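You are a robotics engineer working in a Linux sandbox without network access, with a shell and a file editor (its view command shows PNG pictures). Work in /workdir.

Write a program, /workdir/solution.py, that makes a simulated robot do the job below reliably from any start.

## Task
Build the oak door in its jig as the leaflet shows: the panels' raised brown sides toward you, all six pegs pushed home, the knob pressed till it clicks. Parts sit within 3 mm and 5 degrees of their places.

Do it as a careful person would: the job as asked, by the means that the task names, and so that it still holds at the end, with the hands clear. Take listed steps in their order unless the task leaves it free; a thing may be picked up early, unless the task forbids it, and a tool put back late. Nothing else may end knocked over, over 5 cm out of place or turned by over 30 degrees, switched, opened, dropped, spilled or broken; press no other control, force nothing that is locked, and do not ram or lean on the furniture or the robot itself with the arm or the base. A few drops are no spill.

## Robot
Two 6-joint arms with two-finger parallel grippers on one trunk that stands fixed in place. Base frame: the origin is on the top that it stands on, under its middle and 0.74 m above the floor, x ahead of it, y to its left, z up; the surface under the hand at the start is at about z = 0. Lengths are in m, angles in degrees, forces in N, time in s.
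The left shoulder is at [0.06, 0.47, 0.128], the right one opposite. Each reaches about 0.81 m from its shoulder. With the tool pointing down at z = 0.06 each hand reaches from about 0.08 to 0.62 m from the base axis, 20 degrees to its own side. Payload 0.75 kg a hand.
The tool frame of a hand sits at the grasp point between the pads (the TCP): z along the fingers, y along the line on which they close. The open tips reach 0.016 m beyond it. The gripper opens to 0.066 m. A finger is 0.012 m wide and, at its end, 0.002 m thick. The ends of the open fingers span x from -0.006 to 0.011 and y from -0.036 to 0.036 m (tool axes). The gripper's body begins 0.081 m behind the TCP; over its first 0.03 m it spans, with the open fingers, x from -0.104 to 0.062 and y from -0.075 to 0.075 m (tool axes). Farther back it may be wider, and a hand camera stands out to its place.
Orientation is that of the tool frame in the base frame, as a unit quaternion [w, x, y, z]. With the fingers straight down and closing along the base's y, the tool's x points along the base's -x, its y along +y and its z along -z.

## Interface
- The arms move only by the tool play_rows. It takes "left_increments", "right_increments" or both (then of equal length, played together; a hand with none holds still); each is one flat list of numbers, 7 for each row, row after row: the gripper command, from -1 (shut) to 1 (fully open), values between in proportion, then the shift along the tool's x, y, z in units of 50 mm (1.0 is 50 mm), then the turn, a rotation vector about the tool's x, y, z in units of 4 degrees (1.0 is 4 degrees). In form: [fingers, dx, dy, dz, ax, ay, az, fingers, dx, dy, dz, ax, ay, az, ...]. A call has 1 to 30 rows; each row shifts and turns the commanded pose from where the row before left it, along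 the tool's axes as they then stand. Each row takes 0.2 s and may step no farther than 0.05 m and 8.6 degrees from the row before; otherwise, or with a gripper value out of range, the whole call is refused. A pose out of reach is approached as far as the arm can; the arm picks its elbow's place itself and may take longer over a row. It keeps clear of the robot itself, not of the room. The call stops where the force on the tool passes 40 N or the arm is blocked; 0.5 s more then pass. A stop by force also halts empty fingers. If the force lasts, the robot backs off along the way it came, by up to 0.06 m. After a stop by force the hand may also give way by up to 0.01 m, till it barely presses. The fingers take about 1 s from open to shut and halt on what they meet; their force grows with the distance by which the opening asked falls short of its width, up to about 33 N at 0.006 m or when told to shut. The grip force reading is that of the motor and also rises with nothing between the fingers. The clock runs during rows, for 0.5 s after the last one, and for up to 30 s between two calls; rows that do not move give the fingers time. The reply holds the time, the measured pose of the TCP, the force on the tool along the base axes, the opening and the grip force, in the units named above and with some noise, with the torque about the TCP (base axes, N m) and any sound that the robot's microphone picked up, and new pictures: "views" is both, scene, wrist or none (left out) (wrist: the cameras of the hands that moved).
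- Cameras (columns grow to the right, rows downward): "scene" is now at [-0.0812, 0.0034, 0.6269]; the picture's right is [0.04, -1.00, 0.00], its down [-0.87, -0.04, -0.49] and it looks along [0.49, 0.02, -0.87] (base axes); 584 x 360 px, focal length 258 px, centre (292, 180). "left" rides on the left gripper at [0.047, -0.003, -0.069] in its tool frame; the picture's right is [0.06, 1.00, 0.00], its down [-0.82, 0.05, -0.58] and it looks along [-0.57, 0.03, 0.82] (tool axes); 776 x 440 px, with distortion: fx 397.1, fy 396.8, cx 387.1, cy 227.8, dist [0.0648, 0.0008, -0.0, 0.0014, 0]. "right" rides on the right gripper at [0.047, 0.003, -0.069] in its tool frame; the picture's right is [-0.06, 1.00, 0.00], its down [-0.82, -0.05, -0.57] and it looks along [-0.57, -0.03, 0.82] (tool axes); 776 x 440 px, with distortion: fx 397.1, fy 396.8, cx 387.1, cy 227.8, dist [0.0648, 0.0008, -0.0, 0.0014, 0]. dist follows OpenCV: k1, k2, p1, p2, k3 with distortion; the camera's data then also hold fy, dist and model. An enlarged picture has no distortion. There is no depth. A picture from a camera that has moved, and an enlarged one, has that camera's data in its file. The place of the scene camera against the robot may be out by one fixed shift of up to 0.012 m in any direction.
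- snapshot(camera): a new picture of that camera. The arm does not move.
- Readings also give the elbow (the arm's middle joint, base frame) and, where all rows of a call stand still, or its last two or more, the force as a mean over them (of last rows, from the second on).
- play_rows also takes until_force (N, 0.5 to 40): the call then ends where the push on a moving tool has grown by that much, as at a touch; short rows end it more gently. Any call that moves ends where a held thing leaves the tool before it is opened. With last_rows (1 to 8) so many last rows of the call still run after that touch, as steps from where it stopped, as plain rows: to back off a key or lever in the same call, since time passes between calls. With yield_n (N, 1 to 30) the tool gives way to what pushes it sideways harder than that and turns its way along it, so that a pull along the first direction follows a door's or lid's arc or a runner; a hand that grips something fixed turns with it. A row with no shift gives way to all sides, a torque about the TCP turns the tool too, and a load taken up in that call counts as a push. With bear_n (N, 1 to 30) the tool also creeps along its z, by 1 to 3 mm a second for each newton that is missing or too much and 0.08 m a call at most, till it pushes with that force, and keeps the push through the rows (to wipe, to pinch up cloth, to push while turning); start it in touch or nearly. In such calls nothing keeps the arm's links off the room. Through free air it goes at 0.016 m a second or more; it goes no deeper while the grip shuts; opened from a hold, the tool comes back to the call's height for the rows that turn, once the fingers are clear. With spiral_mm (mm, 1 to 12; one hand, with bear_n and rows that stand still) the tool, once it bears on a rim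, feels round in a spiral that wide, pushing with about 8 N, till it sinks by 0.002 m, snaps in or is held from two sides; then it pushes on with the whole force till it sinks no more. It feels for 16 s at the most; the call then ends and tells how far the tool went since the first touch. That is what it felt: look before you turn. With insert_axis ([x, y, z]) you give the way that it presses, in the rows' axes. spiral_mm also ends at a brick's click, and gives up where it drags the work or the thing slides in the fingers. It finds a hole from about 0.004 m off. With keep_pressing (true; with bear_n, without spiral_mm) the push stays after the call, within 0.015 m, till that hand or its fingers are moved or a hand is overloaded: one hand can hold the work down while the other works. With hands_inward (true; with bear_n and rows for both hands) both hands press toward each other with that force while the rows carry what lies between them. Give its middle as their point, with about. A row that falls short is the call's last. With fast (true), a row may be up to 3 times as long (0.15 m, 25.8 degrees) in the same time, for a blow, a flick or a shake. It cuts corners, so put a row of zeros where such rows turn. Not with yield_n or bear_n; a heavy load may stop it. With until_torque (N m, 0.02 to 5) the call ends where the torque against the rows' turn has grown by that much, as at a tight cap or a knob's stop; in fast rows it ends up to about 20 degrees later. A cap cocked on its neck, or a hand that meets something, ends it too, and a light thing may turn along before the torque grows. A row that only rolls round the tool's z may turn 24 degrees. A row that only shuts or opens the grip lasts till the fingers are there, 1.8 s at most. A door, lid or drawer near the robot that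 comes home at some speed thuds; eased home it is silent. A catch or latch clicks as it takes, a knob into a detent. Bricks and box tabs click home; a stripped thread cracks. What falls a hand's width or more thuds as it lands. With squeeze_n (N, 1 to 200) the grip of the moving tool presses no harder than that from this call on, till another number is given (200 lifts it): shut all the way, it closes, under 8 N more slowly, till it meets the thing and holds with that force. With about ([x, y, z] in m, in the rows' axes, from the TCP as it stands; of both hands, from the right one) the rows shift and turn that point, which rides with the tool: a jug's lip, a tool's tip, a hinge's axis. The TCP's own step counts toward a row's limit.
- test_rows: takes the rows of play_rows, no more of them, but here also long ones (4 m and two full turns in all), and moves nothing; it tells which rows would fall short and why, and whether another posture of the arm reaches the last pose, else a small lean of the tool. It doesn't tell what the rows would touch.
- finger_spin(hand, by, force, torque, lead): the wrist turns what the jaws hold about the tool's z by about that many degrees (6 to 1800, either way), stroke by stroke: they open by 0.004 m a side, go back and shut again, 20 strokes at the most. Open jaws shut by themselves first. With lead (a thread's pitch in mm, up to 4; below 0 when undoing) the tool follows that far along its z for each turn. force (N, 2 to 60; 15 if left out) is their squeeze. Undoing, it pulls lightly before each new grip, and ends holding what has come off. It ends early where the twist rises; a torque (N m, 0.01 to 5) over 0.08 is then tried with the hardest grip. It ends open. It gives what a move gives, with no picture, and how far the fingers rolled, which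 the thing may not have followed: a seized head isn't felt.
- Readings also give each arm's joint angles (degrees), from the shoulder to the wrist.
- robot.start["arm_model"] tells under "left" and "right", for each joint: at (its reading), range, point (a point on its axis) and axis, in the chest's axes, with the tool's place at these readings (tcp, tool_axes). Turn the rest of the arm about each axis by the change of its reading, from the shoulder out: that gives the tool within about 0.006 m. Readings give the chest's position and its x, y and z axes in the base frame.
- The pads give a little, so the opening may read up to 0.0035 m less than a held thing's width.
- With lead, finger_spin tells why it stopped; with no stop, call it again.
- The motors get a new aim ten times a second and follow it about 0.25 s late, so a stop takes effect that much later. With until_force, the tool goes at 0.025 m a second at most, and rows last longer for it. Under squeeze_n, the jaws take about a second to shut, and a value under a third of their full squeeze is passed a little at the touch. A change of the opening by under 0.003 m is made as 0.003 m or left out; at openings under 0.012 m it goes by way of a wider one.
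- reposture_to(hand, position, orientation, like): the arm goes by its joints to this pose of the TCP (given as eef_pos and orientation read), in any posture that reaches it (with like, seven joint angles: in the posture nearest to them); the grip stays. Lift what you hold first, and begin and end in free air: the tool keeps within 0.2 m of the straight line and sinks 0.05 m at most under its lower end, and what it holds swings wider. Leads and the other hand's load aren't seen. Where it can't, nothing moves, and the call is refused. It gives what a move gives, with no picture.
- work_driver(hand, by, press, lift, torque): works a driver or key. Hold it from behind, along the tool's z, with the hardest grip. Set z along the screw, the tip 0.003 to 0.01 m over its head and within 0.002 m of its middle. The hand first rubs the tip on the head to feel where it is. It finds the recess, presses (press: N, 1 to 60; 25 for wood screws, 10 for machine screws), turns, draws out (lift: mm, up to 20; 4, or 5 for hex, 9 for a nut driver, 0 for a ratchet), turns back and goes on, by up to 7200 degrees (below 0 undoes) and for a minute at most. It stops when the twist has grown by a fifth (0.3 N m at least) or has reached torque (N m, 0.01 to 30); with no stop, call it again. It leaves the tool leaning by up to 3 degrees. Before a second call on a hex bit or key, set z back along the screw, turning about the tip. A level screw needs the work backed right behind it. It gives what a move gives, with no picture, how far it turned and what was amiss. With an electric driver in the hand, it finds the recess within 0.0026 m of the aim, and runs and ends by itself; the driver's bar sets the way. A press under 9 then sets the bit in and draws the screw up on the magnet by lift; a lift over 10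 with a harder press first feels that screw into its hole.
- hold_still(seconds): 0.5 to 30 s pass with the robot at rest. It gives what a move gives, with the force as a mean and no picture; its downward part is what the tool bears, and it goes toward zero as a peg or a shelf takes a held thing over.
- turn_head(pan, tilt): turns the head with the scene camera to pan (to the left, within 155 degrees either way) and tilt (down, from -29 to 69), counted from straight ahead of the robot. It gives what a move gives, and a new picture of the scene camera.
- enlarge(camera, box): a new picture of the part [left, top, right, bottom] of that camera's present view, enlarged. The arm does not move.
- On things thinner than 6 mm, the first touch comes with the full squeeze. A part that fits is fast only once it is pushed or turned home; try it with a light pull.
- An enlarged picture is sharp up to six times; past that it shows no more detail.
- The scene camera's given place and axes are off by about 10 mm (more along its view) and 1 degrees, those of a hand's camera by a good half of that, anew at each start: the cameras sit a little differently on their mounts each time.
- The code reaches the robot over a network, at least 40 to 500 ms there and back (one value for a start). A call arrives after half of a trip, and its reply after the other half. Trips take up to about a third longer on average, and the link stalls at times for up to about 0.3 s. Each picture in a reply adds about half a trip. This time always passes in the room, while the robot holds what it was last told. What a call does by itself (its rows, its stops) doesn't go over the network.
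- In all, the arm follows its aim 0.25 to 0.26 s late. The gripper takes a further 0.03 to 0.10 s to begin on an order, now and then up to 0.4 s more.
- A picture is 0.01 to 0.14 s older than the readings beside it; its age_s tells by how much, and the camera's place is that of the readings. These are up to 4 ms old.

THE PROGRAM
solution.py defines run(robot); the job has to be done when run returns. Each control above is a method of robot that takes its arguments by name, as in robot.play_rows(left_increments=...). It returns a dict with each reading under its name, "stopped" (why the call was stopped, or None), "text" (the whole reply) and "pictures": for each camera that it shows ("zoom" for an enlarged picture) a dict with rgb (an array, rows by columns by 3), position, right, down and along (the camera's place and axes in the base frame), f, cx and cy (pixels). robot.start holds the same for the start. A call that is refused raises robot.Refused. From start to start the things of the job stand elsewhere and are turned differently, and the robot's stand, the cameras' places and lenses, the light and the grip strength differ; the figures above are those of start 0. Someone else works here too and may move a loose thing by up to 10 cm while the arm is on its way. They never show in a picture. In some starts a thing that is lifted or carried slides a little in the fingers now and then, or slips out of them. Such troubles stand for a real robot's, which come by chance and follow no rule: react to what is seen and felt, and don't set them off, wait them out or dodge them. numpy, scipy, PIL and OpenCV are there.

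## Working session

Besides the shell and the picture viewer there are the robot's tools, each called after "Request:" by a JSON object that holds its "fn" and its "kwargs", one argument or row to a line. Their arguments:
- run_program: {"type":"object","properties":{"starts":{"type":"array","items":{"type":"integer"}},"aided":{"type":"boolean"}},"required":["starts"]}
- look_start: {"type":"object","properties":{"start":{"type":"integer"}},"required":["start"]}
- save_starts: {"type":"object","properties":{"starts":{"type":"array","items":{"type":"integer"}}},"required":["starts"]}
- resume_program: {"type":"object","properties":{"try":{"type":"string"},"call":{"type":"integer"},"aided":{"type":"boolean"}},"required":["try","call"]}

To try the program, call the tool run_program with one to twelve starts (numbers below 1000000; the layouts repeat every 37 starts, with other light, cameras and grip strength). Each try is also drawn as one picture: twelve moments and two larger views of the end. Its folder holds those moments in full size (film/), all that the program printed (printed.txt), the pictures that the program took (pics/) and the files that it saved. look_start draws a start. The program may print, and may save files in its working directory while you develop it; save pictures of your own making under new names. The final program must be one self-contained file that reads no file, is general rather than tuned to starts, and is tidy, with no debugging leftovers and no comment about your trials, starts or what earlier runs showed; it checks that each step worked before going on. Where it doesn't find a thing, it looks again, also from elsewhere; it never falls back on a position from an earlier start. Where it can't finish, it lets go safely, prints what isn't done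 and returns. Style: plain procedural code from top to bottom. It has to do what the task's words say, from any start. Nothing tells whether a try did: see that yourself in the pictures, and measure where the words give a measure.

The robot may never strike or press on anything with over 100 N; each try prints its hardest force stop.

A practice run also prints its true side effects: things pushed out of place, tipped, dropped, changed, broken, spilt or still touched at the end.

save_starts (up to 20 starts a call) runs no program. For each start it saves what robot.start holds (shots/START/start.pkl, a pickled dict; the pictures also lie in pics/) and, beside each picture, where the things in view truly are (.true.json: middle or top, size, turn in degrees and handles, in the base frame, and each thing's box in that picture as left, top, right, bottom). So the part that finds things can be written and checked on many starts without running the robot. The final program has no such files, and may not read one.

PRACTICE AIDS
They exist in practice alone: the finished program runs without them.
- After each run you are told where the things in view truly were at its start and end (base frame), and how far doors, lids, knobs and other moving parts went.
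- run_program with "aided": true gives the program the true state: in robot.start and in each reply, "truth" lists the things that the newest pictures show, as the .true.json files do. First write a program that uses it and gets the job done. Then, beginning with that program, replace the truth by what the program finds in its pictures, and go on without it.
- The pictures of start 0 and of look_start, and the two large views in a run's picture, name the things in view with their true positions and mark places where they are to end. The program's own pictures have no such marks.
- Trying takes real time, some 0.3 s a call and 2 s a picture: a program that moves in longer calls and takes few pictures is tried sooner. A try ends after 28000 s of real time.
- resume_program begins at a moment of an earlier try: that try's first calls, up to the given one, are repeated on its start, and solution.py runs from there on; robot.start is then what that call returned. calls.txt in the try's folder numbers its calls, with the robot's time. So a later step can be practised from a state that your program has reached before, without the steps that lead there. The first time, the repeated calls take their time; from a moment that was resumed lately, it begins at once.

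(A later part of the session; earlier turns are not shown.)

```bash
cd /workdir; cat src/l_grip.py src/m_take.py
```

```text
# ---------------------------------------------------------------- choosing grips
# A grip is a pose of the tool in a part's axes. A seat is where a part is to go, and the straight way into it.

TIP = np.array([3.4, 0, 16.5]) * MM
ROLLS = [pose(rotation=rot(EX * angle * DEG)) for angle in range(0, 360, 15)]


def grips_at(middle, closing, angles, beyond, width, opening, worth=0.0):
    """Grips that close along that axis on the middle (mm), with the tips beyond it; angle 0 points down the part's z."""
    zero = -EZ if closing != 2 else EY
    grips = []
    for angle in angles:
        along = rot(np.eye(3)[closing] * angle * DEG) @ zero
        for sign in (1, -1):
            G = frame((0, 0, 0), sign * np.eye(3)[closing], along)
            G[:3, 3] = np.array(middle) * MM + beyond * MM * along - G[:3, :3] @ TIP
            grips.append(Record(pose=G, closing=closing, middle=np.array(middle) * MM, width=width * MM, opening=opening * MM,
                                worth=worth))
    return grips


def grips_of(kind):
    round_about, grips = range(0, 360, 15), []
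    if kind == "rail":
        for z in (-45, -30, -15, 0, 15, 30, 45):
            worth = -(z / 36) ** 2
            for angles, beyond in (((75, 90, 105, 255, 270, 285), 6), ((45, 60, 120, 135, 225, 240, 300, 315), 4.6)):
                grips += grips_at((0, 0, z), 1, angles, beyond, 45, 66, worth)
            grips += grips_at((0, 0, z), 1, (15, 30, 150, 165, 195, 210, 330, 345), 8, 45, 66, worth - 0.3)
            grips += grips_at((0, 0, z), 0, round_about, 8, 19, 40, worth)
    if kind == "stile":
        for y in (-60, -45, -30, -15, 0, 15, 30, 45, 60):
            grips += grips_at((0, y, 5), 0, range(-50, 51, 10), 7, 19, 40, -(y / 35) ** 2)
            grips += grips_at((0, y, 0), 2, (45, 60, 90, 120, 135, 225, 240, 270, 300, 315), 5, 45, 66, -1 - (y / 35) ** 2)
    if kind == "panel":
        for y in (-27, -14, 0, 14, 27):
            grips += grips_at((-1.9, y, 35), 0, range(-80, 81, 8), 6, 14.2, 36, -abs(y) / 60)
    if kind == "peg":
        grips += grips_at((-10, 0, 0), 1, range(15, -91, -8), 3.5, 15, 30)
    if kind == "knob":
        grips += grips_at((-17.8, 0, 0), 1, range(15, -91, -8), 4.5, 26.2, 42)
    return grips


GRIPS = {kind: grips_of(kind) for kind in ("rail", "stile", "panel", "peg", "knob")}


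def likenesses(part):
    """The turns of a part, in its own axes, that its grips don't cover and that leave it looking the same."""
    return ROLLS if is_round(part) else [np.eye(4)]


def seat_of(name, poses, axis, stages, worth=0.0, mates=()):
    """stages: how far (mm) before home the part is clear of all, first meets its mates, and is safely caught by them."""
    clear, depth, caught = np.array(stages) * MM
    return Record(name=name, poses=poses, axis=axis, clear=clear, depth=depth, caught=caught, worth=worth, mates=list(mates))


def ease(arm, q):
    """0 where the arm moves freely at this posture, and less toward its joints' ends, its full stretch and a straight wrist."""
    return -(max(0, 1 - joint_room(q) / (20 * DEG)) ** 2 + max(0, 1 - (q[2] - JOINT_LOW[2]) / (25 * DEG)) ** 2
             + max(0, 1 - (q[4] - JOINT_LOW[4]) / (25 * DEG)) ** 2)


def stations(arm, poses):
    """The joint sets at these tool poses, if straight ways lead from each to the next."""
    sets = []
    for T in poses:
        q = posture(arm.build, T, 3 * DEG)
        if q is None or (sets and np.abs(q - sets[-1]).max() > 70 * DEG):
            return None
        sets.append(q)
    return sets


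def backed(T, by):
    return T @ pose((0, 0, -by))


def stand_off(part):
    return 0.06 if part.kind == "panel" else 0.045


def way_out(cell, part):
    """The shift that takes the part clear of what it lies on or in."""
    T = place(part)
    boxes = boxes_of([t for t in scene_of(cell) if t is not part])
    if is_round(part) and box_gaps(boxes, apply(T, np.outer(np.arange(2, 12) * MM, EX)), 0.02).min() < -1.5 * MM:
        return -T[:3, 0] * (part.shape.high[0] + 0.006)
    points, best = apply(T, part.skin), None
    for side in [np.zeros(3)] + [rot_z(a * DEG) @ EX * lean for lean in (0.35, 0.9) for a in range(0, 360, 45)]:
        heights = np.r_[2, 5, 9, 14, 20, 27, 35, 45, 56, np.arange(70, 70 if side.any() else 190, 15)] * MM
        gaps = np.array([box_gaps(boxes, points + unit(EZ + side) * h, 0.02) for h in heights])
        clear = np.flatnonzero((gaps.min(1) > 0.008) & (heights > 0.025))
        k = clear[0] if len(clear) else 8
        sunk = (np.minimum(box_gaps(boxes, points, 0.02), 0) - gaps[:k + 1]).max()
        merit = -max(sunk, 0.3 * MM) / MM - 0.3 * norm(side) + min(gaps[k].min(), 0.008) / 0.008 - heights[k] / 0.2
        if best is None or merit > best[0]:
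            best = merit, unit(EZ + side) * heights[k]
    return best[1]


def hand_spaces(cell, arm, part, at, spare):
    """For each opening that the part's grips use: the space with the part at that pose."""
    other = other_arm(cell, arm)
    things = [t for t in scene_of(cell) + (other.parts if travel(other.q, PARK[other.hand]) < 0.05 else []) if t is not part]
    things.append(thing(part.name, part.shape, at))
    things += [t for t in cell.ghosts if norm(place(t)[:3, 3] - at[:3, 3]) > 0.01]
    return {g.opening: space_of(arm, things, min(g.opening, g.width + spare))
            for g in {g.opening: g for g in part.grips}.values()}


def approach_merit(arm, space, T, back, shift):
    """How good it is to come straight to the tool pose from behind, and to move from it by the shift; or None."""
    sets = stations(arm, [backed(T, back), T, shifted(T, shift)])
    if sets is None:
        return None
    room = clearance(space, sets[1], 0.07)
    if room < 1.2 * MM or min(clearance(space, q, 0.07) for q in (sets[0], sets[2], (sets[0] + sets[1]) / 2, (sets[1] + sets[2]) / 2)) < 1.5 * MM:
        return None
    return min(room, 0.005) / 0.008 + min(ease(arm, q) for q in sets)


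def takings(cell, arm, part, at, shift, grips):
    """For each of the grips (by index) that can take the part from the pose: its merit and the part's pose to use."""
    spaces, found = hand_spaces(cell, arm, part, at, 1.0), {}
    for k in grips:
        g = part.grips[k]
        for S in likenesses(part):
            T = at @ S @ g.pose
            merit = approach_merit(arm, spaces[g.opening], T, stand_off(part), shift) if T[2, 2] < 0.3 else None
            if merit is not None:
                merit += g.worth - 0.8 * abs(T[2, 1])
                if k not in found or merit > found[k].merit:
                    found[k] = Record(merit=merit, likeness=S)
    return found


def puttings(cell, arm, part, seats, grips):
    """For each of the grips (by index) that can put the part into a seat: its merit, that seat and the part's pose."""
    found = {}
    for seat in seats:
        for P in seat.poses:
            spaces = hand_spaces(cell, arm, part, P, 0.01)
            for k in grips:
                g = part.grips[k]
                for S in likenesses(part):
                    T = P @ S @ g.pose
                    shift = -seat.axis * seat.clear
                    merit = approach_merit(arm, spaces[g.opening], T, stand_off(part) * 0.7, shift) if T[2, 2] < 0.3 else None
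                    if merit is not None:
                        merit += seat.worth + g.worth + seat_worth(part, seat, P @ S, T)
                        if k not in found or merit > found[k].merit:
                            found[k] = Record(merit=merit, seat=seat, pose=P @ S)
    return found


def seat_worth(part, seat, P, T):
    """A rail is best held low and with the camera above the fingers, so that it sees the tenon go in."""
    if part.kind == "rail" and seat.name != "table":
        return -(apply(T, TIP)[2] - P[2, 3]) / 0.04 + T[2, 0]
    return 0.0


def direct_plans(cell, part, seats):
    """For each arm: the grips that take the part from where it is, and those that put it into a seat."""
    part.grips, holder = list(GRIPS[part.kind]), holder_of(cell, part)
    if holder:
        part.grips.append(Record(**{**vars(holder.hold), "pose": inv(part.local), "worth": 0.0}))
        takes = {holder.hand: {len(part.grips) - 1: Record(merit=1.0, likeness=np.eye(4))}, OTHER[holder.hand]: {}}
    else:
        shift = way_out(cell, part)
        takes = {hand: takings(cell, arm, part, place(part), shift, range(len(part.grips))) for hand, arm in cell.arms.items()}
    return takes, {hand: puttings(cell, arm, part, seats, range(len(part.grips))) for hand, arm in cell.arms.items()}


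def holder_of(cell, part):
    return next((arm for arm in cell.arms.values() if arm.load is part), None)


def best_pair(takes, puts):
    """The best of the grips that are in both: its merit and index."""
    return max([(take.merit + puts[k].merit, k) for k, take in takes.items() if k in puts], default=(-np.inf, None))


def best_few(found, count):
    """The best half of that many grips, and as many others spread over the rest."""
    order = sorted(found, key=lambda k: -found[k].merit)
    rest = order[count // 2:]
    return order[:count // 2] + rest[::max(1, 2 * len(rest) // count)]


def table_seats(cell, part, count):
    """Random free places on the table where the part can rest."""
    faces = {"rail": [rot_y(90 * DEG), rot_y(-90 * DEG), rot(EX * 90 * DEG), rot(EX * -90 * DEG)],
             "stile": [np.eye(3)]}.get(part.kind, [np.eye(3)])
    boxes = boxes_of([t for t in scene_of(cell) + cell.ghosts if t is not part])
    seats = []
    for _ in range(count * 30):
        face = cell.random.integers(len(faces))
        R = rot_z(cell.random.uniform(0, 2 * math.pi)) @ faces[face]
        P = pose((cell.random.uniform(0.1, 0.55), cell.random.normal() * 0.17, -(part.skin @ R[2]).min()), R)
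        if box_gaps(boxes, apply(P, part.skin) * (1, 1, 0) + 0.02 * EZ, 0.03).min() > 0.018:
            seats.append(seat_of("table", [P], -EZ, (27, 0, 0), -0.5 * (face > 1)))
            if len(seats) == count:
                break
    return seats


def table_plan(cell, part, takes, puts):
    """The best way to lay the part down where a hand can take it on to its seat; failing that, just to lay it down."""
    best = None
    for seat in table_seats(cell, part, 120):
        P = seat.poses[0]
        onward = max(best_pair(takings(cell, arm, part, P, 0.03 * EZ, best_few(puts[hand], 12)), puts[hand])[0]
                     for hand, arm in cell.arms.items())
        onward = max(onward, -9 - 5 * norm(P[:2, 3] - (0.25, 0)))
        for hand, arm in cell.arms.items():
            if best is None or onward + 1.4 > best.merit:
                lays = puttings(cell, arm, part, [seat], best_few(takes[hand], 16))
                merit, k = best_pair(takes[hand], lays)
                if k is not None and (best is None or merit + onward > best.merit):
                    best = Record(merit=merit + onward, arm=arm, grip=part.grips[k], take=takes[hand][k], put=lays[k], meeting=None)
    return best


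def hands_apart(first, second):
    """The least gap between a hand that holds with the first grip and one that comes to the second, as either backs off."""
    palm = boxes_of([thing("palm", PALM, pose(EZ))])
    own, balls = hand_balls(first.width + 0.005), hand_balls(second.opening)
    gaps = []
    for A, B in ((first.pose, second.pose), (backed(first.pose, 0.03), second.pose), (first.pose, backed(second.pose, 0.03))):
        points = apply(inv(A) @ B, balls[:, :3])
        gaps += [(norm_rows(points[:, None] - own[:, :3]) - own[:, 3] - balls[:, 3:]).min(),
                 (box_gaps(palm, points + EZ, 0.1) - balls[:, 3]).min()]
    return min(gaps)


def passing_plan(cell, part, takes, puts):
    """The best way to pass the part in the air from a hand that can take it to one that can seat it."""
    grips, best = part.grips, None
    pairs = sorted(((takes[hand][a].merit + puts[OTHER[hand]][b].merit, hand, a, b) for hand in HANDS
                    for a in best_few(takes[hand], 80) for b in best_few(puts[OTHER[hand]], 24)), reverse=True)
    pairs = itertools.islice((p for p in pairs if hands_apart(grips[p[2]], grips[p[3]]) > 0.006), 25)
    things = [t for t in scene_of(cell) if t is not part]
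    for merit, hand, a, b in pairs:
        giver, taker = cell.arms[hand], cell.arms[OTHER[hand]]
        for _ in range(60):
            P = pose(cell.random.uniform((0.2, -0.15, 0.25), (0.45, 0.15, 0.38)),
                     rot(cell.random.normal(size=3) * cell.random.choice([0.25, 1.0])))
            sets = [stations(arm, [P @ g.pose, backed(P @ g.pose, stand_off(part))]) for arm, g in ((giver, grips[a]), (taker, grips[b]))]
            if None in sets:
                continue
            total = merit + min(ease(giver, q) for pair in sets for q in pair) - 0.3 * norm(rotvec(P))
            if best is not None and total < best.merit:
                continue
            held = apply(inv(grips[a].pose), part.skin)
            limbs = [limb_balls(chain(arm.build, pair[0])[1]) for arm, pair in zip((giver, taker), sets)]
            if (all(clearance(space_of(arm, things, OPEN, held if arm is giver else None), q) > 0.03
                    for arm, pair in zip((giver, taker), sets) for q in pair)
                    and norm_rows(limbs[0][:, None, :3] - limbs[1][:, :3]).min() > 0.14):
                best = Record(merit=total, arm=giver, grip=grips[a], take=takes[hand][a], meeting=P, second=grips[b],
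                              put=puts[taker.hand][b])
    return best


# ---------------------------------------------------------------- taking a part and carrying it

def fit_part(cell, part, views, spread):
    """Fit the part near where it is thought to be. Gives how well the views then bear it out, from 0 to 1."""
    size = norm(part.shape.high - part.shape.low)
    before = part.local
    spread = spread * ((1, 1, 1, 0, 1, 1) if is_round(part) else 1)
    swing = spread[:3].max() + spread[3:].max() * min(size, 0.12) / 4
    reach = int(np.clip(max(2 * swing * v.f / norm(place(v.camera)[:3, 3] - place(part)[:3, 3]) for v in views), 8, 70))
    result = fit(views, [part], scene_of(cell), [(part, spread)], (reach, 20, 8, 4) if reach > 36 else (reach, 8, 4),
                 3 if is_round(part) else 6)
    log("  fit", part.name, round(result.overall, 2), round(result.weakest, 2), result.total, mm(gap(before, part.local)), "sd", mm(np.sqrt(np.diag(result.covariance))))
    return min(result.overall, 0.35 + result.weakest) if result.total >= 20 else 0.0


def locate(cell, part, views, close, wide):
    """Fit the part within the close spread and, where that doesn't convince, the wide one. Unless made out, it stays put."""
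    before = part.local
    best = fit_part(cell, part, views, close), part.local
    if best[0] < (0.5 if is_round(part) else 0.6):
        part.local = before
        fit_part(cell, part, views, wide)
        second = fit_part(cell, part, views, close), part.local
        best = second if second[0] > best[0] + 0.08 else best
    part.local = best[1] if best[0] > 0.42 else before
    return best[0] > 0.42


def refit(cell, part, views, shift, turn):
    """Locate a resting part, which is least likely to be off in height."""
    upright = np.abs(place(part)[2, :3]) > 0.9
    return locate(cell, part, views, *[slack(np.where(upright, shift / 3, shift) * k, turn * k) for k in (1, 2.5)])


def hold_slack(arm, shift, turn):
    """How far the load may have moved in the fingers: hardly along their line, and mostly round it."""
    along = np.arange(3) == arm.hold.closing
    return slack(np.where(along, min(shift / 2.5, 0.8), shift), np.where(along, turn, min(turn / 2.5, 1.6)))


def unload(arm, lost):
    part, arm.load = arm.load, None
    if part and part.parent is arm.tool:
        attach(part, None)
        part.lost, part.rest = lost, part.rest if lost else place(part)


def holds(arm):
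    return abs(arm.opening - arm.hold.width + 1.0 * MM) < 4.5 * MM


def check_hold(arm):
    if arm.load and not holds(arm):
        name = arm.load.name
        unload(arm, True)
        raise Setback("the %s is not between the fingers" % name)


def head_zoom(part):
    return {"stile": 2.0, "rail": 3.3, "panel": 3.0}.get(part.kind, 6.0)


def sight_load(cell, arm, mates=None, shift=2.0, turn=4.0, nose=None):
    """Find the load in the hand; with mates, as it lies against them and the fixtures, and most closely at its nose."""
    check_hold(arm)
    part, views = arm.load, [look(cell, arm)]
    if not is_round(part):
        views.append(head_look(cell, place(part)[:3, 3] - 0.04 * EZ, head_zoom(part)) if nose is None
                     else head_look(cell, nose, 1.5 * head_zoom(part)))
    seen = locate(cell, part, views, hold_slack(arm, shift, turn), hold_slack(arm, 7, 14))
    if seen and mates is not None:
        W = arm.wrist.local
        free = [(arm.wrist, slack(0.6, 0.15)), (part, hold_slack(arm, 0.8, 1.5))]
        fit(views, [part] + mates + cell.fixtures, scene_of(cell), free, (5, 4), 5)
        T = place(part)
        log("  wrist", mm(gap(W, arm.wrist.local)))
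        arm.wrist.local = W
        put(part, T)
    snap(views, cell)
    return seen


def shut_on(cell, arm, part, g):
    set_fingers(cell, arm, 0)
    log("  shut", arm.opening / MM)
    T = inv(place(arm.tool)) @ place(part)
    line = T[:3, g.closing] * np.sign(T[1, g.closing])
    middle = apply(T, g.middle)
    T = shifted(turned_about(T, middle, np.cross(line, EY)), -middle[1] * EY)
    arm.load, arm.hold, part.parent, part.local, part.steady = part, g, arm.tool, T, False
    check_hold(arm)


def reach_in(cell, arm, part, g, likeness):
    """Bring the open fingers round the part, looking at it on the way."""
    arm.grip, expected = 2 * g.opening / OPEN - 1, place(part)
    goal = posture(arm.build, backed(expected @ likeness @ g.pose, stand_off(part)))
    if goal is None:
        raise Setback("the %s is out of reach" % part.name)
    travel_to(cell, arm, goal)
    for back in (stand_off(part), 0.02, 0):
        if back < stand_off(part):
            T = backed(place(part) @ likeness @ g.pose, back)
            slide(cell, arm, T, free=back > 0)
            home_in(cell, arm, T, apply(T, TIP), miss_weights(0.04), 1.5 * MM, 2)
        view = look(cell, arm)
        seen = refit(cell, part, [view], *((2.5, 2.5) if back == stand_off(part) else (1.0, 1.0)))
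        astray = norm(gap(place(arm.tool), backed(place(part) @ likeness @ g.pose, back))[:3]) > (0.012 if back else 0.004)
        if astray or not seen:
            snap([view], cell)
            part.lost = not seen and holder_of(cell, part) is None
            arm.barred += [arm.q] * (apart(part, expected, place(part)) < 0.005)
            slide(cell, arm, backed(place(arm.tool), stand_off(part) - back), free=False)
            raise Setback("the fingers don't find the %s where it was" % part.name)
    snap([view], cell)
    log("  at grip", mm(gap(place(arm.tool), place(part) @ likeness @ g.pose)))


def take(cell, arm, part, g, likeness):
    part.rest = place(part)
    reach_in(cell, arm, part, g, likeness)
    put(part, place(part) @ likeness)
    shift = way_out(cell, part)
    shut_on(cell, arm, part, g)
    slide(cell, arm, shifted(place(arm.tool), shift), 0.008, free=False)
    sight_load(cell, arm)


def tool_for(arm, P):
    """The tool's pose at which its load is at P."""
    return P @ inv(arm.load.local)


def carry_to(cell, arm, P, mates=None):
    goal = posture(arm.build, tool_for(arm, P))
    if goal is None:
        raise Setback("the %s can't be brought to its place with this hold" % arm.load.name)
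    travel_to(cell, arm, goal)
    if not sight_load(cell, arm, mates):
        raise Setback("the %s can't be made out in the hand" % arm.load.name)


def let_go(cell, arm, part):
    """Open the fingers a little and draw them back."""
    set_fingers(cell, arm, min(arm.hold.opening, arm.hold.width + 0.01))
    unload(arm, False)
    slide(cell, arm, backed(place(arm.tool), stand_off(part) * 0.7), free=False)


def lay_down(cell, arm, P):
    part = arm.load
    carry_to(cell, arm, shifted(P, 0.025 * EZ))
    slide(cell, arm, tool_for(arm, shifted(P, 0.004 * EZ)), 0.008)
    slide(cell, arm, tool_for(arm, shifted(P, -0.001 * EZ)), 0.003, free=False)
    let_go(cell, arm, part)
    put(part, P)
    view = look(cell, arm)
    part.lost = not refit(cell, part, [view], 3, 5)
    snap([view], cell)


def pass_on(cell, giver, plan):
    part, taker = giver.load, other_arm(cell, giver)
    carry_to(cell, giver, plan.meeting)
    reach_in(cell, taker, part, plan.second, np.eye(4))
    shut_on(cell, taker, part, plan.second)
    set_fingers(cell, giver, giver.hold.opening)
    giver.load = None
    slide(cell, giver, backed(place(giver.tool), stand_off(part)), free=False)
    park(cell, giver)
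    sight_load(cell, taker)


def best_plan(cell, part, seats):
    """The best way to get the part toward a seat: straight there, or by way of the table or the other hand."""
    takes, puts = direct_plans(cell, part, seats)
    (merit, k), hand = max(((best_pair(takes[hand], puts[hand]), hand) for hand in HANDS), key=lambda pair: pair[0][0])
    plans = []
    if k is not None:
        plans.append(Record(merit=merit + 2, arm=cell.arms[hand], grip=part.grips[k], take=takes[hand][k], put=puts[hand][k], meeting=None))
    if merit < max([p.merit for found in puts.values() for p in found.values()], default=0) - 1.2:
        plans.append(None if part.kind == "panel" else table_plan(cell, part, takes, puts))
        plans.append(passing_plan(cell, part, takes, puts) if part.kind in ("panel", "stile") else None)
    return max((p for p in plans if p), key=lambda p: p.merit, default=None)


def carry_out(cell, part, plan):
    """Gives the arm that then holds the part, if it is not laid down."""
    log("PLAN", part.name, plan.arm.hand, plan.put.seat.name, plan.meeting is not None, plan.merit, "grip", plan.grip.closing, plan.grip.middle / MM, "tool z", (plan.put.pose @ plan.grip.pose)[:3, 2])
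    if plan.arm.load is not part:
        take(cell, plan.arm, part, plan.grip, plan.take.likeness)
    if plan.meeting is not None:
        pass_on(cell, plan.arm, plan)
    elif plan.put.seat.name == "table":
        lay_down(cell, plan.arm, plan.put.pose)
    return holder_of(cell, part)


def park_free_arms(cell):
    for arm in cell.arms.values():
        if arm.load is None:
            park(cell, arm)
```

```bash
cd /workdir; cat src/n_seat.py src/o_door.py src/z_main.py
```

```text
# ---------------------------------------------------------------- putting a part into its seat

def nose_of(part, P, axis):
    """The middle of the part's leading end."""
    return P[:3, 3] + axis * (part.skin @ P[:3, :3].T @ axis).max()


def way_left(part, seat, P):
    return float((P[:3, 3] - place(part)[:3, 3]) @ seat.axis)


def most_left(part, seat, P):
    """The way that the part's farthest point has left to go."""
    return float(((apply(P, part.skin) - apply(place(part), part.skin)) @ seat.axis).max())


def seat_weights(part, seat):
    return miss_weights({"stile": 0.12, "panel": 0.06}.get(part.kind, 0.04), seat.axis)


def line_up(cell, arm, seat, P, left):
    """Bring the load onto the line into its seat, that far from home."""
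    part, start = arm.load, shifted(P, -seat.axis * left)
    nose, farther = nose_of(part, start, seat.axis), way_left(part, seat, P) - left
    via = tool_for(arm, shifted(start, -seat.axis * (farther - 0.003))) if farther > 0.006 else None
    slide(cell, arm, tool_for(arm, start), 0.008, via is not None, via)
    sight_load(cell, arm, seat.mates, 1.0, 2.0, nose)
    if left > seat.depth:
        home_in(cell, arm, tool_for(arm, start), nose, seat_weights(part, seat), 0.8 * MM, 3)
    log(" lined up", mm(gap(start, place(arm.load))))


def sink(cell, arm, seat, P):
    """Step the load toward home till it is there, or two steps in a row hardly gain."""
    part, boost = arm.load, None
    for _ in range(40):
        left = way_left(part, seat, P)
        step = min(0.004 if seat.depth - left < 0.012 else 0.011 if part.kind == "panel" else 0.006, left + 0.002)
        aim = shifted(P, seat.axis * (step - left))
        q = step_toward(arm, tool_for(arm, aim), nose_of(part, aim, seat.axis), seat_weights(part, seat))
        short = follow(cell, arm, [q], 0.006, False, 0.0 if boost is None else boost)
        check_hold(arm)
        gain = left - way_left(part, seat, P)
        log(" sink", (left - gain) / MM, mm(gap(P, place(part))), "F", arm.force)
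        if left - gain < 0.5 * MM or (gain < 0.3 * step and (boost is not None or left - gain < 2.5 * MM)):
            break
        boost = np.clip(short, -0.7 * DEG, 0.7 * DEG) if gain < 0.3 * step else None
    relax(cell, arm)


def seated_fit(cell, part, views):
    """Look how a part that is let go lies in its seat. Gives the way that it has left to go, or None."""
    seat, P = part.seat, part.home
    along = np.abs(seat.axis @ P[:3, :3]) > 0.9
    best, released = (0.42, None), place(part)
    for T in [P] + ([released, nudged(P, gap(P, released) / 2)] if most_left(part, seat, P) > 3 * MM else []):
        put(part, T)
        share = fit_part(cell, part, views, slack(np.where(along, 2.5, 0.8), 1.2))
        if share > best[0]:
            best = share, place(part)
    put(part, released if best[1] is None else best[1])
    snap(views, cell)
    log(" seated", part.name, best[0], mm(gap(P, place(part))))
    return None if best[1] is None else most_left(part, seat, P)


def seat_views(cell, arm, part):
    return [look(cell, arm), head_look(cell, part.home[:3, 3], head_zoom(part))]


def ease_home(cell, arm, seat, P):
    """Lower a part that slides home; where it binds, loosen the fingers so that its own weight sets it right."""
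    part, g = arm.load, arm.hold
    left = hover = seat.depth + (4 if part.kind == "panel" else 2.5) * MM
    asides = iter((0, 0, 2, -2, 0, 4, -4, 0))
    for attempt in range(8):
        if left == hover:
            aim = shifted(P, P[:3, 0] * next(asides) * MM)
        line_up(cell, arm, seat, aim, left)
        sink(cell, arm, seat, aim)
        sight_load(cell, arm, seat.mates, 1.5, 3.0)
        left = most_left(part, seat, P)
        off = norm(np.cross(nose_of(part, place(part), seat.axis) - nose_of(part, P, seat.axis), seat.axis))
        log(" stopped", left / MM, off / MM)
        if left < seat.caught and off < 5 * MM:
            set_fingers(cell, arm, g.width + 0.003)
            unload(arm, False)
            left = seated_fit(cell, part, seat_views(cell, arm, part))
            if left is None or left < 2 * MM:
                return
            shut_on(cell, arm, part, g)
        left = hover if left > seat.depth - 0.012 or attempt % 3 == 2 else left + 0.006
    raise Setback("the %s won't go home" % part.name)


def left_in_hole(cell, arm, seat, P):
    """The way that a peg or the knob has left into its hole, with the door as it now leans."""
    stile, views = seat.mates[0], [wrist_view(cell, arm)]
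    upright = place(stile)
    lean = slack((6 if stile is cell.upper else 1.5, 0.5, 0.3), (0.1, 1.5, 0.8))
    moved = place(stile) @ inv(upright) if locate(cell, stile, views, lean, 2 * lean) else np.eye(4)
    locate(cell, arm.load, views, hold_slack(arm, 1.5, 3), hold_slack(arm, 5, 10))
    snap(views, cell)
    put(stile, upright)
    log(" in hole", mm(gap(moved @ P, place(arm.load))), "lean", mm(gap(P, moved @ P)))
    return way_left(arm.load, seat, moved @ P)


def push_home(cell, arm, seat, P):
    """Push a peg into its hole till its head bears on the stile, and the knob till it clicks."""
    part, clicks = arm.load, cell.clicks
    for up, aside in ((0, 0), (0, 0), (1, 0), (-1, 0), (0, 1), (0, -1)):
        aim = shifted(P, (0, aside * 1.5 * MM, up * 1.5 * MM))
        line_up(cell, arm, seat, aim, seat.depth + 2.5 * MM)
        sink(cell, arm, seat, aim)
        if left_in_hole(cell, arm, seat, P) > seat.caught:
            continue
        for forces in ((8, 13, 18), (22, 26, 30)):
            for force in forces:
                if cell.clicks == clicks or part.kind == "peg":
                    here = shifted(aim, -seat.axis * way_left(part, seat, P))
                    push(cell, arm, tool_for(arm, here), here[:3, 3], seat.axis * force)
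                    log(" push", force, mm(gap(P, place(part))), "F", arm.force)
            relax(cell, arm)
            check_hold(arm)
            if left_in_hole(cell, arm, seat, P) < 1.5 * MM and (part.kind == "peg" or cell.clicks > clicks):
                if way_left(part, seat, P) < -3 * MM:
                    slide(cell, arm, tool_for(arm, shifted(P, seat.axis * 2 * MM)), 0.004, free=False)
                return
    raise Setback("the %s won't go into its hole" % part.name)


def enter_seat(cell, arm, seat, P):
    """Take the load to its seat, put it home and let go; failing that, draw it out again."""
    part = arm.load
    part.seat, part.home = seat, P
    carry_to(cell, arm, shifted(P, -seat.axis * seat.clear), seat.mates)
    try:
        (push_home if is_round(part) else ease_home)(cell, arm, seat, P)
    except Setback:
        check_hold(arm)
        if arm.load:
            slide(cell, arm, shifted(place(arm.tool), -seat.axis * (seat.clear - way_left(part, seat, P))), 0.008, free=False)
        raise
    let_go(cell, arm, part)
    left = seated_fit(cell, part, seat_views(cell, arm, part))
    part.done = part.steady = left is not None and left < 2.5 * MM
    if not part.done:
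        part.lost = left is None
        raise Setback("the %s is not home" % part.name)


def seat_part(cell, part, seats):
    for _ in range(4):
        park_free_arms(cell)
        if part.lost:
            raise Setback("the %s has moved" % part.name)
        plan = best_plan(cell, part, seats)
        if plan is None:
            break
        arm = carry_out(cell, part, plan)
        if arm:
            return enter_seat(cell, arm, plan.put.seat, plan.put.pose)
    raise Setback("no hand can bring the %s to its place" % part.name)


# ---------------------------------------------------------------- the door

def lower_pose(cell):
    """Where the plain stile is, or is to be."""
    return place(cell.lower) if cell.lower.done else place(cell.jig) @ pose((0, 0, 0.0345))


def door_axes(cell):
    """The plain stile's middle with the jig's axes."""
    return pose(lower_pose(cell)[:3, 3], place(cell.jig)[:3, :3])


def free_seats(parts, seats):
    return [seat for seat in seats if not any(p.done and norm(place(p)[:3, 3] - seat.poses[0][:3, 3]) < 0.02 for p in parts)]


def seats_for(cell, part):
    """The seats that are open to the part."""
    D = door_axes(cell)
    if part is cell.lower:
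        return [seat_of("jig", [D, D @ HALF_TURNS[2]], -EZ, (44, 32, 24))]
    if part.kind == "rail":
        seats = [seat_of("mortise", [D @ pose((0, end * RAIL_PITCH, 0.085)) @ S for S in [np.eye(4)] + HALF_TURNS
                                     if end == 0 or S[1, 1] * part.grooves[0] == -end], -EZ, (40, 28, 21.5), mates=[cell.lower])
                 for end in ((0,) if len(part.grooves) == 2 else (-1, 1))]
        return free_seats(cell.rails, seats)
    if part.kind == "panel":
        seats = [seat_of("bay", [D @ pose((0, y, 0.085))], -EZ, (175, 133, 30), mates=cell.rails) for y in BAYS[::-1]]
        return free_seats(cell.panels, seats)[:1]
    if part is cell.upper:
        return [seat_of("top", [D @ pose((0, 0, 0.17))], -EZ, (40, 28, 21.5), mates=cell.rails + cell.panels)]
    U = pose(place(cell.upper)[:3, 3], D[:3, :3])
    if part.kind == "peg":
        seats = [seat_of("hole", [T @ pose((-0.0095, end * RAIL_PITCH, z))], EX, (36, 24, 21), worth, [stile] + cell.rails)
                 for T, z, stile, worth in ((D, 0.0055, cell.lower, 1.2), (U, -0.0055, cell.upper, 0.0)) for end in (-1, 0, 1)]
        return free_seats(cell.pegs, seats)
    return [seat_of("hole", [U @ pose((-0.0095, -0.08, 0.0025))], EX, (23, 11, 14), mates=[cell.upper] + cell.rails)]


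def lies_on(upper, lower):
    """Whether lifting the lower part would meet the upper one."""
    boxes, points = boxes_of([upper]), apply(place(lower), surface_points(lower.shape, 0.004))
    boxes.middles[0, 2] = -2
    return min(box_gaps(boxes, points + h * EZ, 0.02).min() for h in (0.006, 0.012, 0.02, 0.03)) < -1.5 * MM


def clear_the_way(cell):
    """Lay aside, topmost first, each rail that is in the way or would be out of reach once the others stand."""
    D = door_axes(cell)
    ghosts = [thing("", PLAIN_STILE, D)] + [thing("", RAILS[()], D @ pose((0, end * RAIL_PITCH, 0.085))) for end in (-1, 0, 1)]
    settled = []
    for _ in range(9):
        loose = [r for r in cell.rails if not r.done and all(r is not s for s in settled)]
        if not loose:
            return
        park_free_arms(cell)
        loose.sort(key=lambda r: (r is not cell.arms["left"].load and r is not cell.arms["right"].load,
                                  any(lies_on(other, r) for other in loose if other is not r), -place(r)[2, 3]))
        for rail in loose:
            seats = seats_for(cell, rail)
            aside = place(rail)[2, 3] > 0.0125 or (not cell.lower.done and lies_on(rail, cell.lower))
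            cell.ghosts = ghosts
            plan = None if aside else best_plan(cell, rail, seats)
            if plan and plan.put.seat.name != "table":
                settled.append(rail)
                break
            cell.ghosts = []
            takes = direct_plans(cell, rail, [])[0]
            cell.ghosts = ghosts
            plan = table_plan(cell, rail, takes, direct_plans(cell, rail, seats)[1])
            cell.ghosts = []
            if plan:
                carry_out(cell, rail, plan)
                if rail.lost:
                    raise Setback("the %s has moved" % rail.name)
                break
        cell.ghosts = []


def steps_of(cell):
    return [[cell.lower], cell.rails, cell.panels, [cell.upper], cell.pegs, [cell.knob]]


def next_part(cell):
    held = [arm.load for arm in cell.arms.values() if arm.load]
    for group in steps_of(cell):
        waiting = [part for part in group if not part.done]
        if waiting:
            return next((part for part in waiting if any(part is h for h in held)), waiting[0])
    return None


def built_in(cell, part):
    """Whether a later part holds this one in its seat."""
    later = {"rail": [cell.upper], "panel": [cell.upper], "stile": cell.rails if part is cell.lower else cell.pegs}
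    return any(p.done for p in later.get(part.kind, []))


def check_seats(cell):
    """Look whether the seated parts that could come out are still home, from the head and if need be from close by."""
    for part in [p for p in cell.parts if p.done and not built_in(cell, p)]:
        before, views = place(part), [head_look(cell, part.home[:3, 3], head_zoom(part))]
        left = seated_fit(cell, part, views)
        put(part, before)
        if left is None or left > 2.5 * MM:
            part.steady = False
            left = seated_fit(cell, part, [frozen(views[0])] + look_round(cell, apply(before, part.skin), [], 2))
            part.done = part.steady = left is not None and left < 2.5 * MM
            part.lost, part.rest = left is None, before
            park_free_arms(cell)


def check_loose(cell, views):
    """Look whether the parts that wait their turn are still where they were."""
    for part in [p for p in cell.parts if not (p.done or p.lost or is_round(p) or holder_of(cell, p))]:
        before, chosen = place(part), best_views(part, scene_of(cell), views, 2)
        if chosen and (not refit(cell, part, chosen, 1.5, 1.5) or apart(part, before, place(part)) > 0.005):
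            part.lost, part.rest = True, place(part)
        put(part, before)


def find_lost(cell, views, nearby):
    """Find each part whose place isn't known; nearby tells by their names where they were last."""
    lost = [part for part in cell.parts if part.lost]
    for part in lost:
        put(part, NOWHERE)
    for part in lost:
        guesses = [T for T in (part.rest, part.home) if T is not None and T[2, 3] > 0]
        part.lost = not find_loose(cell, part, views, nearby.get(part.name), guesses)
        part.grooves, cell.cleared = (), False
    if any(part.lost for part in lost):
        raise Setback("the %s is nowhere to be seen" % next(part.name for part in lost if part.lost))
    rails = [rail for rail in cell.rails if not rail.grooves]
    if rails:
        read_grooves(cell, rails, views)


def recover(cell):
    """After a setback: free the hands of what they don't hold, and find again whatever has moved."""
    for arm in cell.arms.values():
        if arm.load:
            set_fingers(cell, arm, 0)
            if not holds(arm):
                unload(arm, True)
        if arm.load is None and arm.opening < 0.01:
            set_fingers(cell, arm, 0.025)
    nearby = {part.name: place(part)[:3, 3] for part in cell.parts if place(part)[2, 3] > -0.5}
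    for part in cell.parts:
        if part.lost:
            put(part, NOWHERE)
    park_free_arms(cell)
    check_seats(cell)
    views = [frozen(v) for v in table_views(cell)]
    check_loose(cell, views)
    find_lost(cell, views, nearby)


# ---------------------------------------------------------------- the job

def survey(cell):
    """Find the kit, learn the arms' errors on it, and find the parts."""
    for arm in cell.arms.values():
        draw_back(cell, arm)
    for pan, tilt in ((0, 56), (0, 50), (0, 62), (12, 56), (-12, 56)):
        cell.head = node(camera_pose(cell.robot.turn_head(pan=pan, tilt=tilt)["pictures"]["scene"]))
        overview = head_view(cell)
        found, views = find_kit(cell, overview)
        if found:
            break
    else:
        raise Setback("the jig is nowhere to be seen")
    find_leaflet(cell, overview, views)
    fill_racks(cell)
    log("kit", cell.kit.local[:3, 3] / MM, "leaflet", cell.leaflet.local[:3, 3] / MM)
    views = [frozen(v) for v in views]
    for arm in cell.arms.values():
        views += calibrate(cell, arm)
        park(cell, arm)
    for part in cell.parts:
        chosen = best_views(part, scene_of(cell), views, 5)
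        seen = chosen and refit(cell, part, chosen, 6 if part.kind == "stile" else 1.5, 1)
        part.lost = part.kind == "stile" and not seen
    for k in range(3):
        cell.rails.append(new_part(cell, "rail", "rail %d" % (k + 1), RAILS[()], 0.07, NOWHERE))
        cell.rails[-1].lost = True
    find_lost(cell, views, {})


def build_door(cell):
    """Seat the parts in their order. After a setback, look what has happened and go on from there."""
    setbacks, checked = 0, False
    while setbacks < 7 and not (checked and next_part(cell) is None):
        try:
            if setbacks or any(part.lost for part in cell.parts):
                recover(cell)
            part, checked = next_part(cell), False
            if part is None:
                park_free_arms(cell)
                check_seats(cell)
                checked = True
                continue
            if not cell.cleared and (part is cell.lower or part.kind == "rail"):
                clear_the_way(cell)
                cell.cleared = True
            seat_part(cell, part, seats_for(cell, part))
            setbacks = 0
            for arm in cell.arms.values():
                arm.barred.clear()
        except Setback as setback:
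            log("SETBACK", setback)
            print("Setback:", setback)
            setbacks += 1


def empty_hand(cell, arm):
    """Lay down what the hand still holds, and draw the arm back."""
    if arm.load:
        part = arm.load
        plan = table_plan(cell, part, *direct_plans(cell, part, []))
        if plan:
            lay_down(cell, arm, plan.put.pose)
        else:
            lowest = apply(place(part), part.skin)[:, 2].min()
            slide(cell, arm, shifted(place(arm.tool), -lowest * EZ), 0.006, free=False)
            let_go(cell, arm, part)
    park(cell, arm)


def run(robot):
    cell = new_cell(robot)
    try:
        survey(cell)
        build_door(cell)
    except Setback as setback:
        print("Setback:", setback)
    for arm in cell.arms.values():
        try:
            empty_hand(cell, arm)
        except Setback as setback:
            print("Setback:", setback)
    undone = [part.name for part in cell.parts if not part.done] if cell.parts else ["the whole door"]
    print("Not done: " + ", ".join(undone) if undone else "The door is built.")
```

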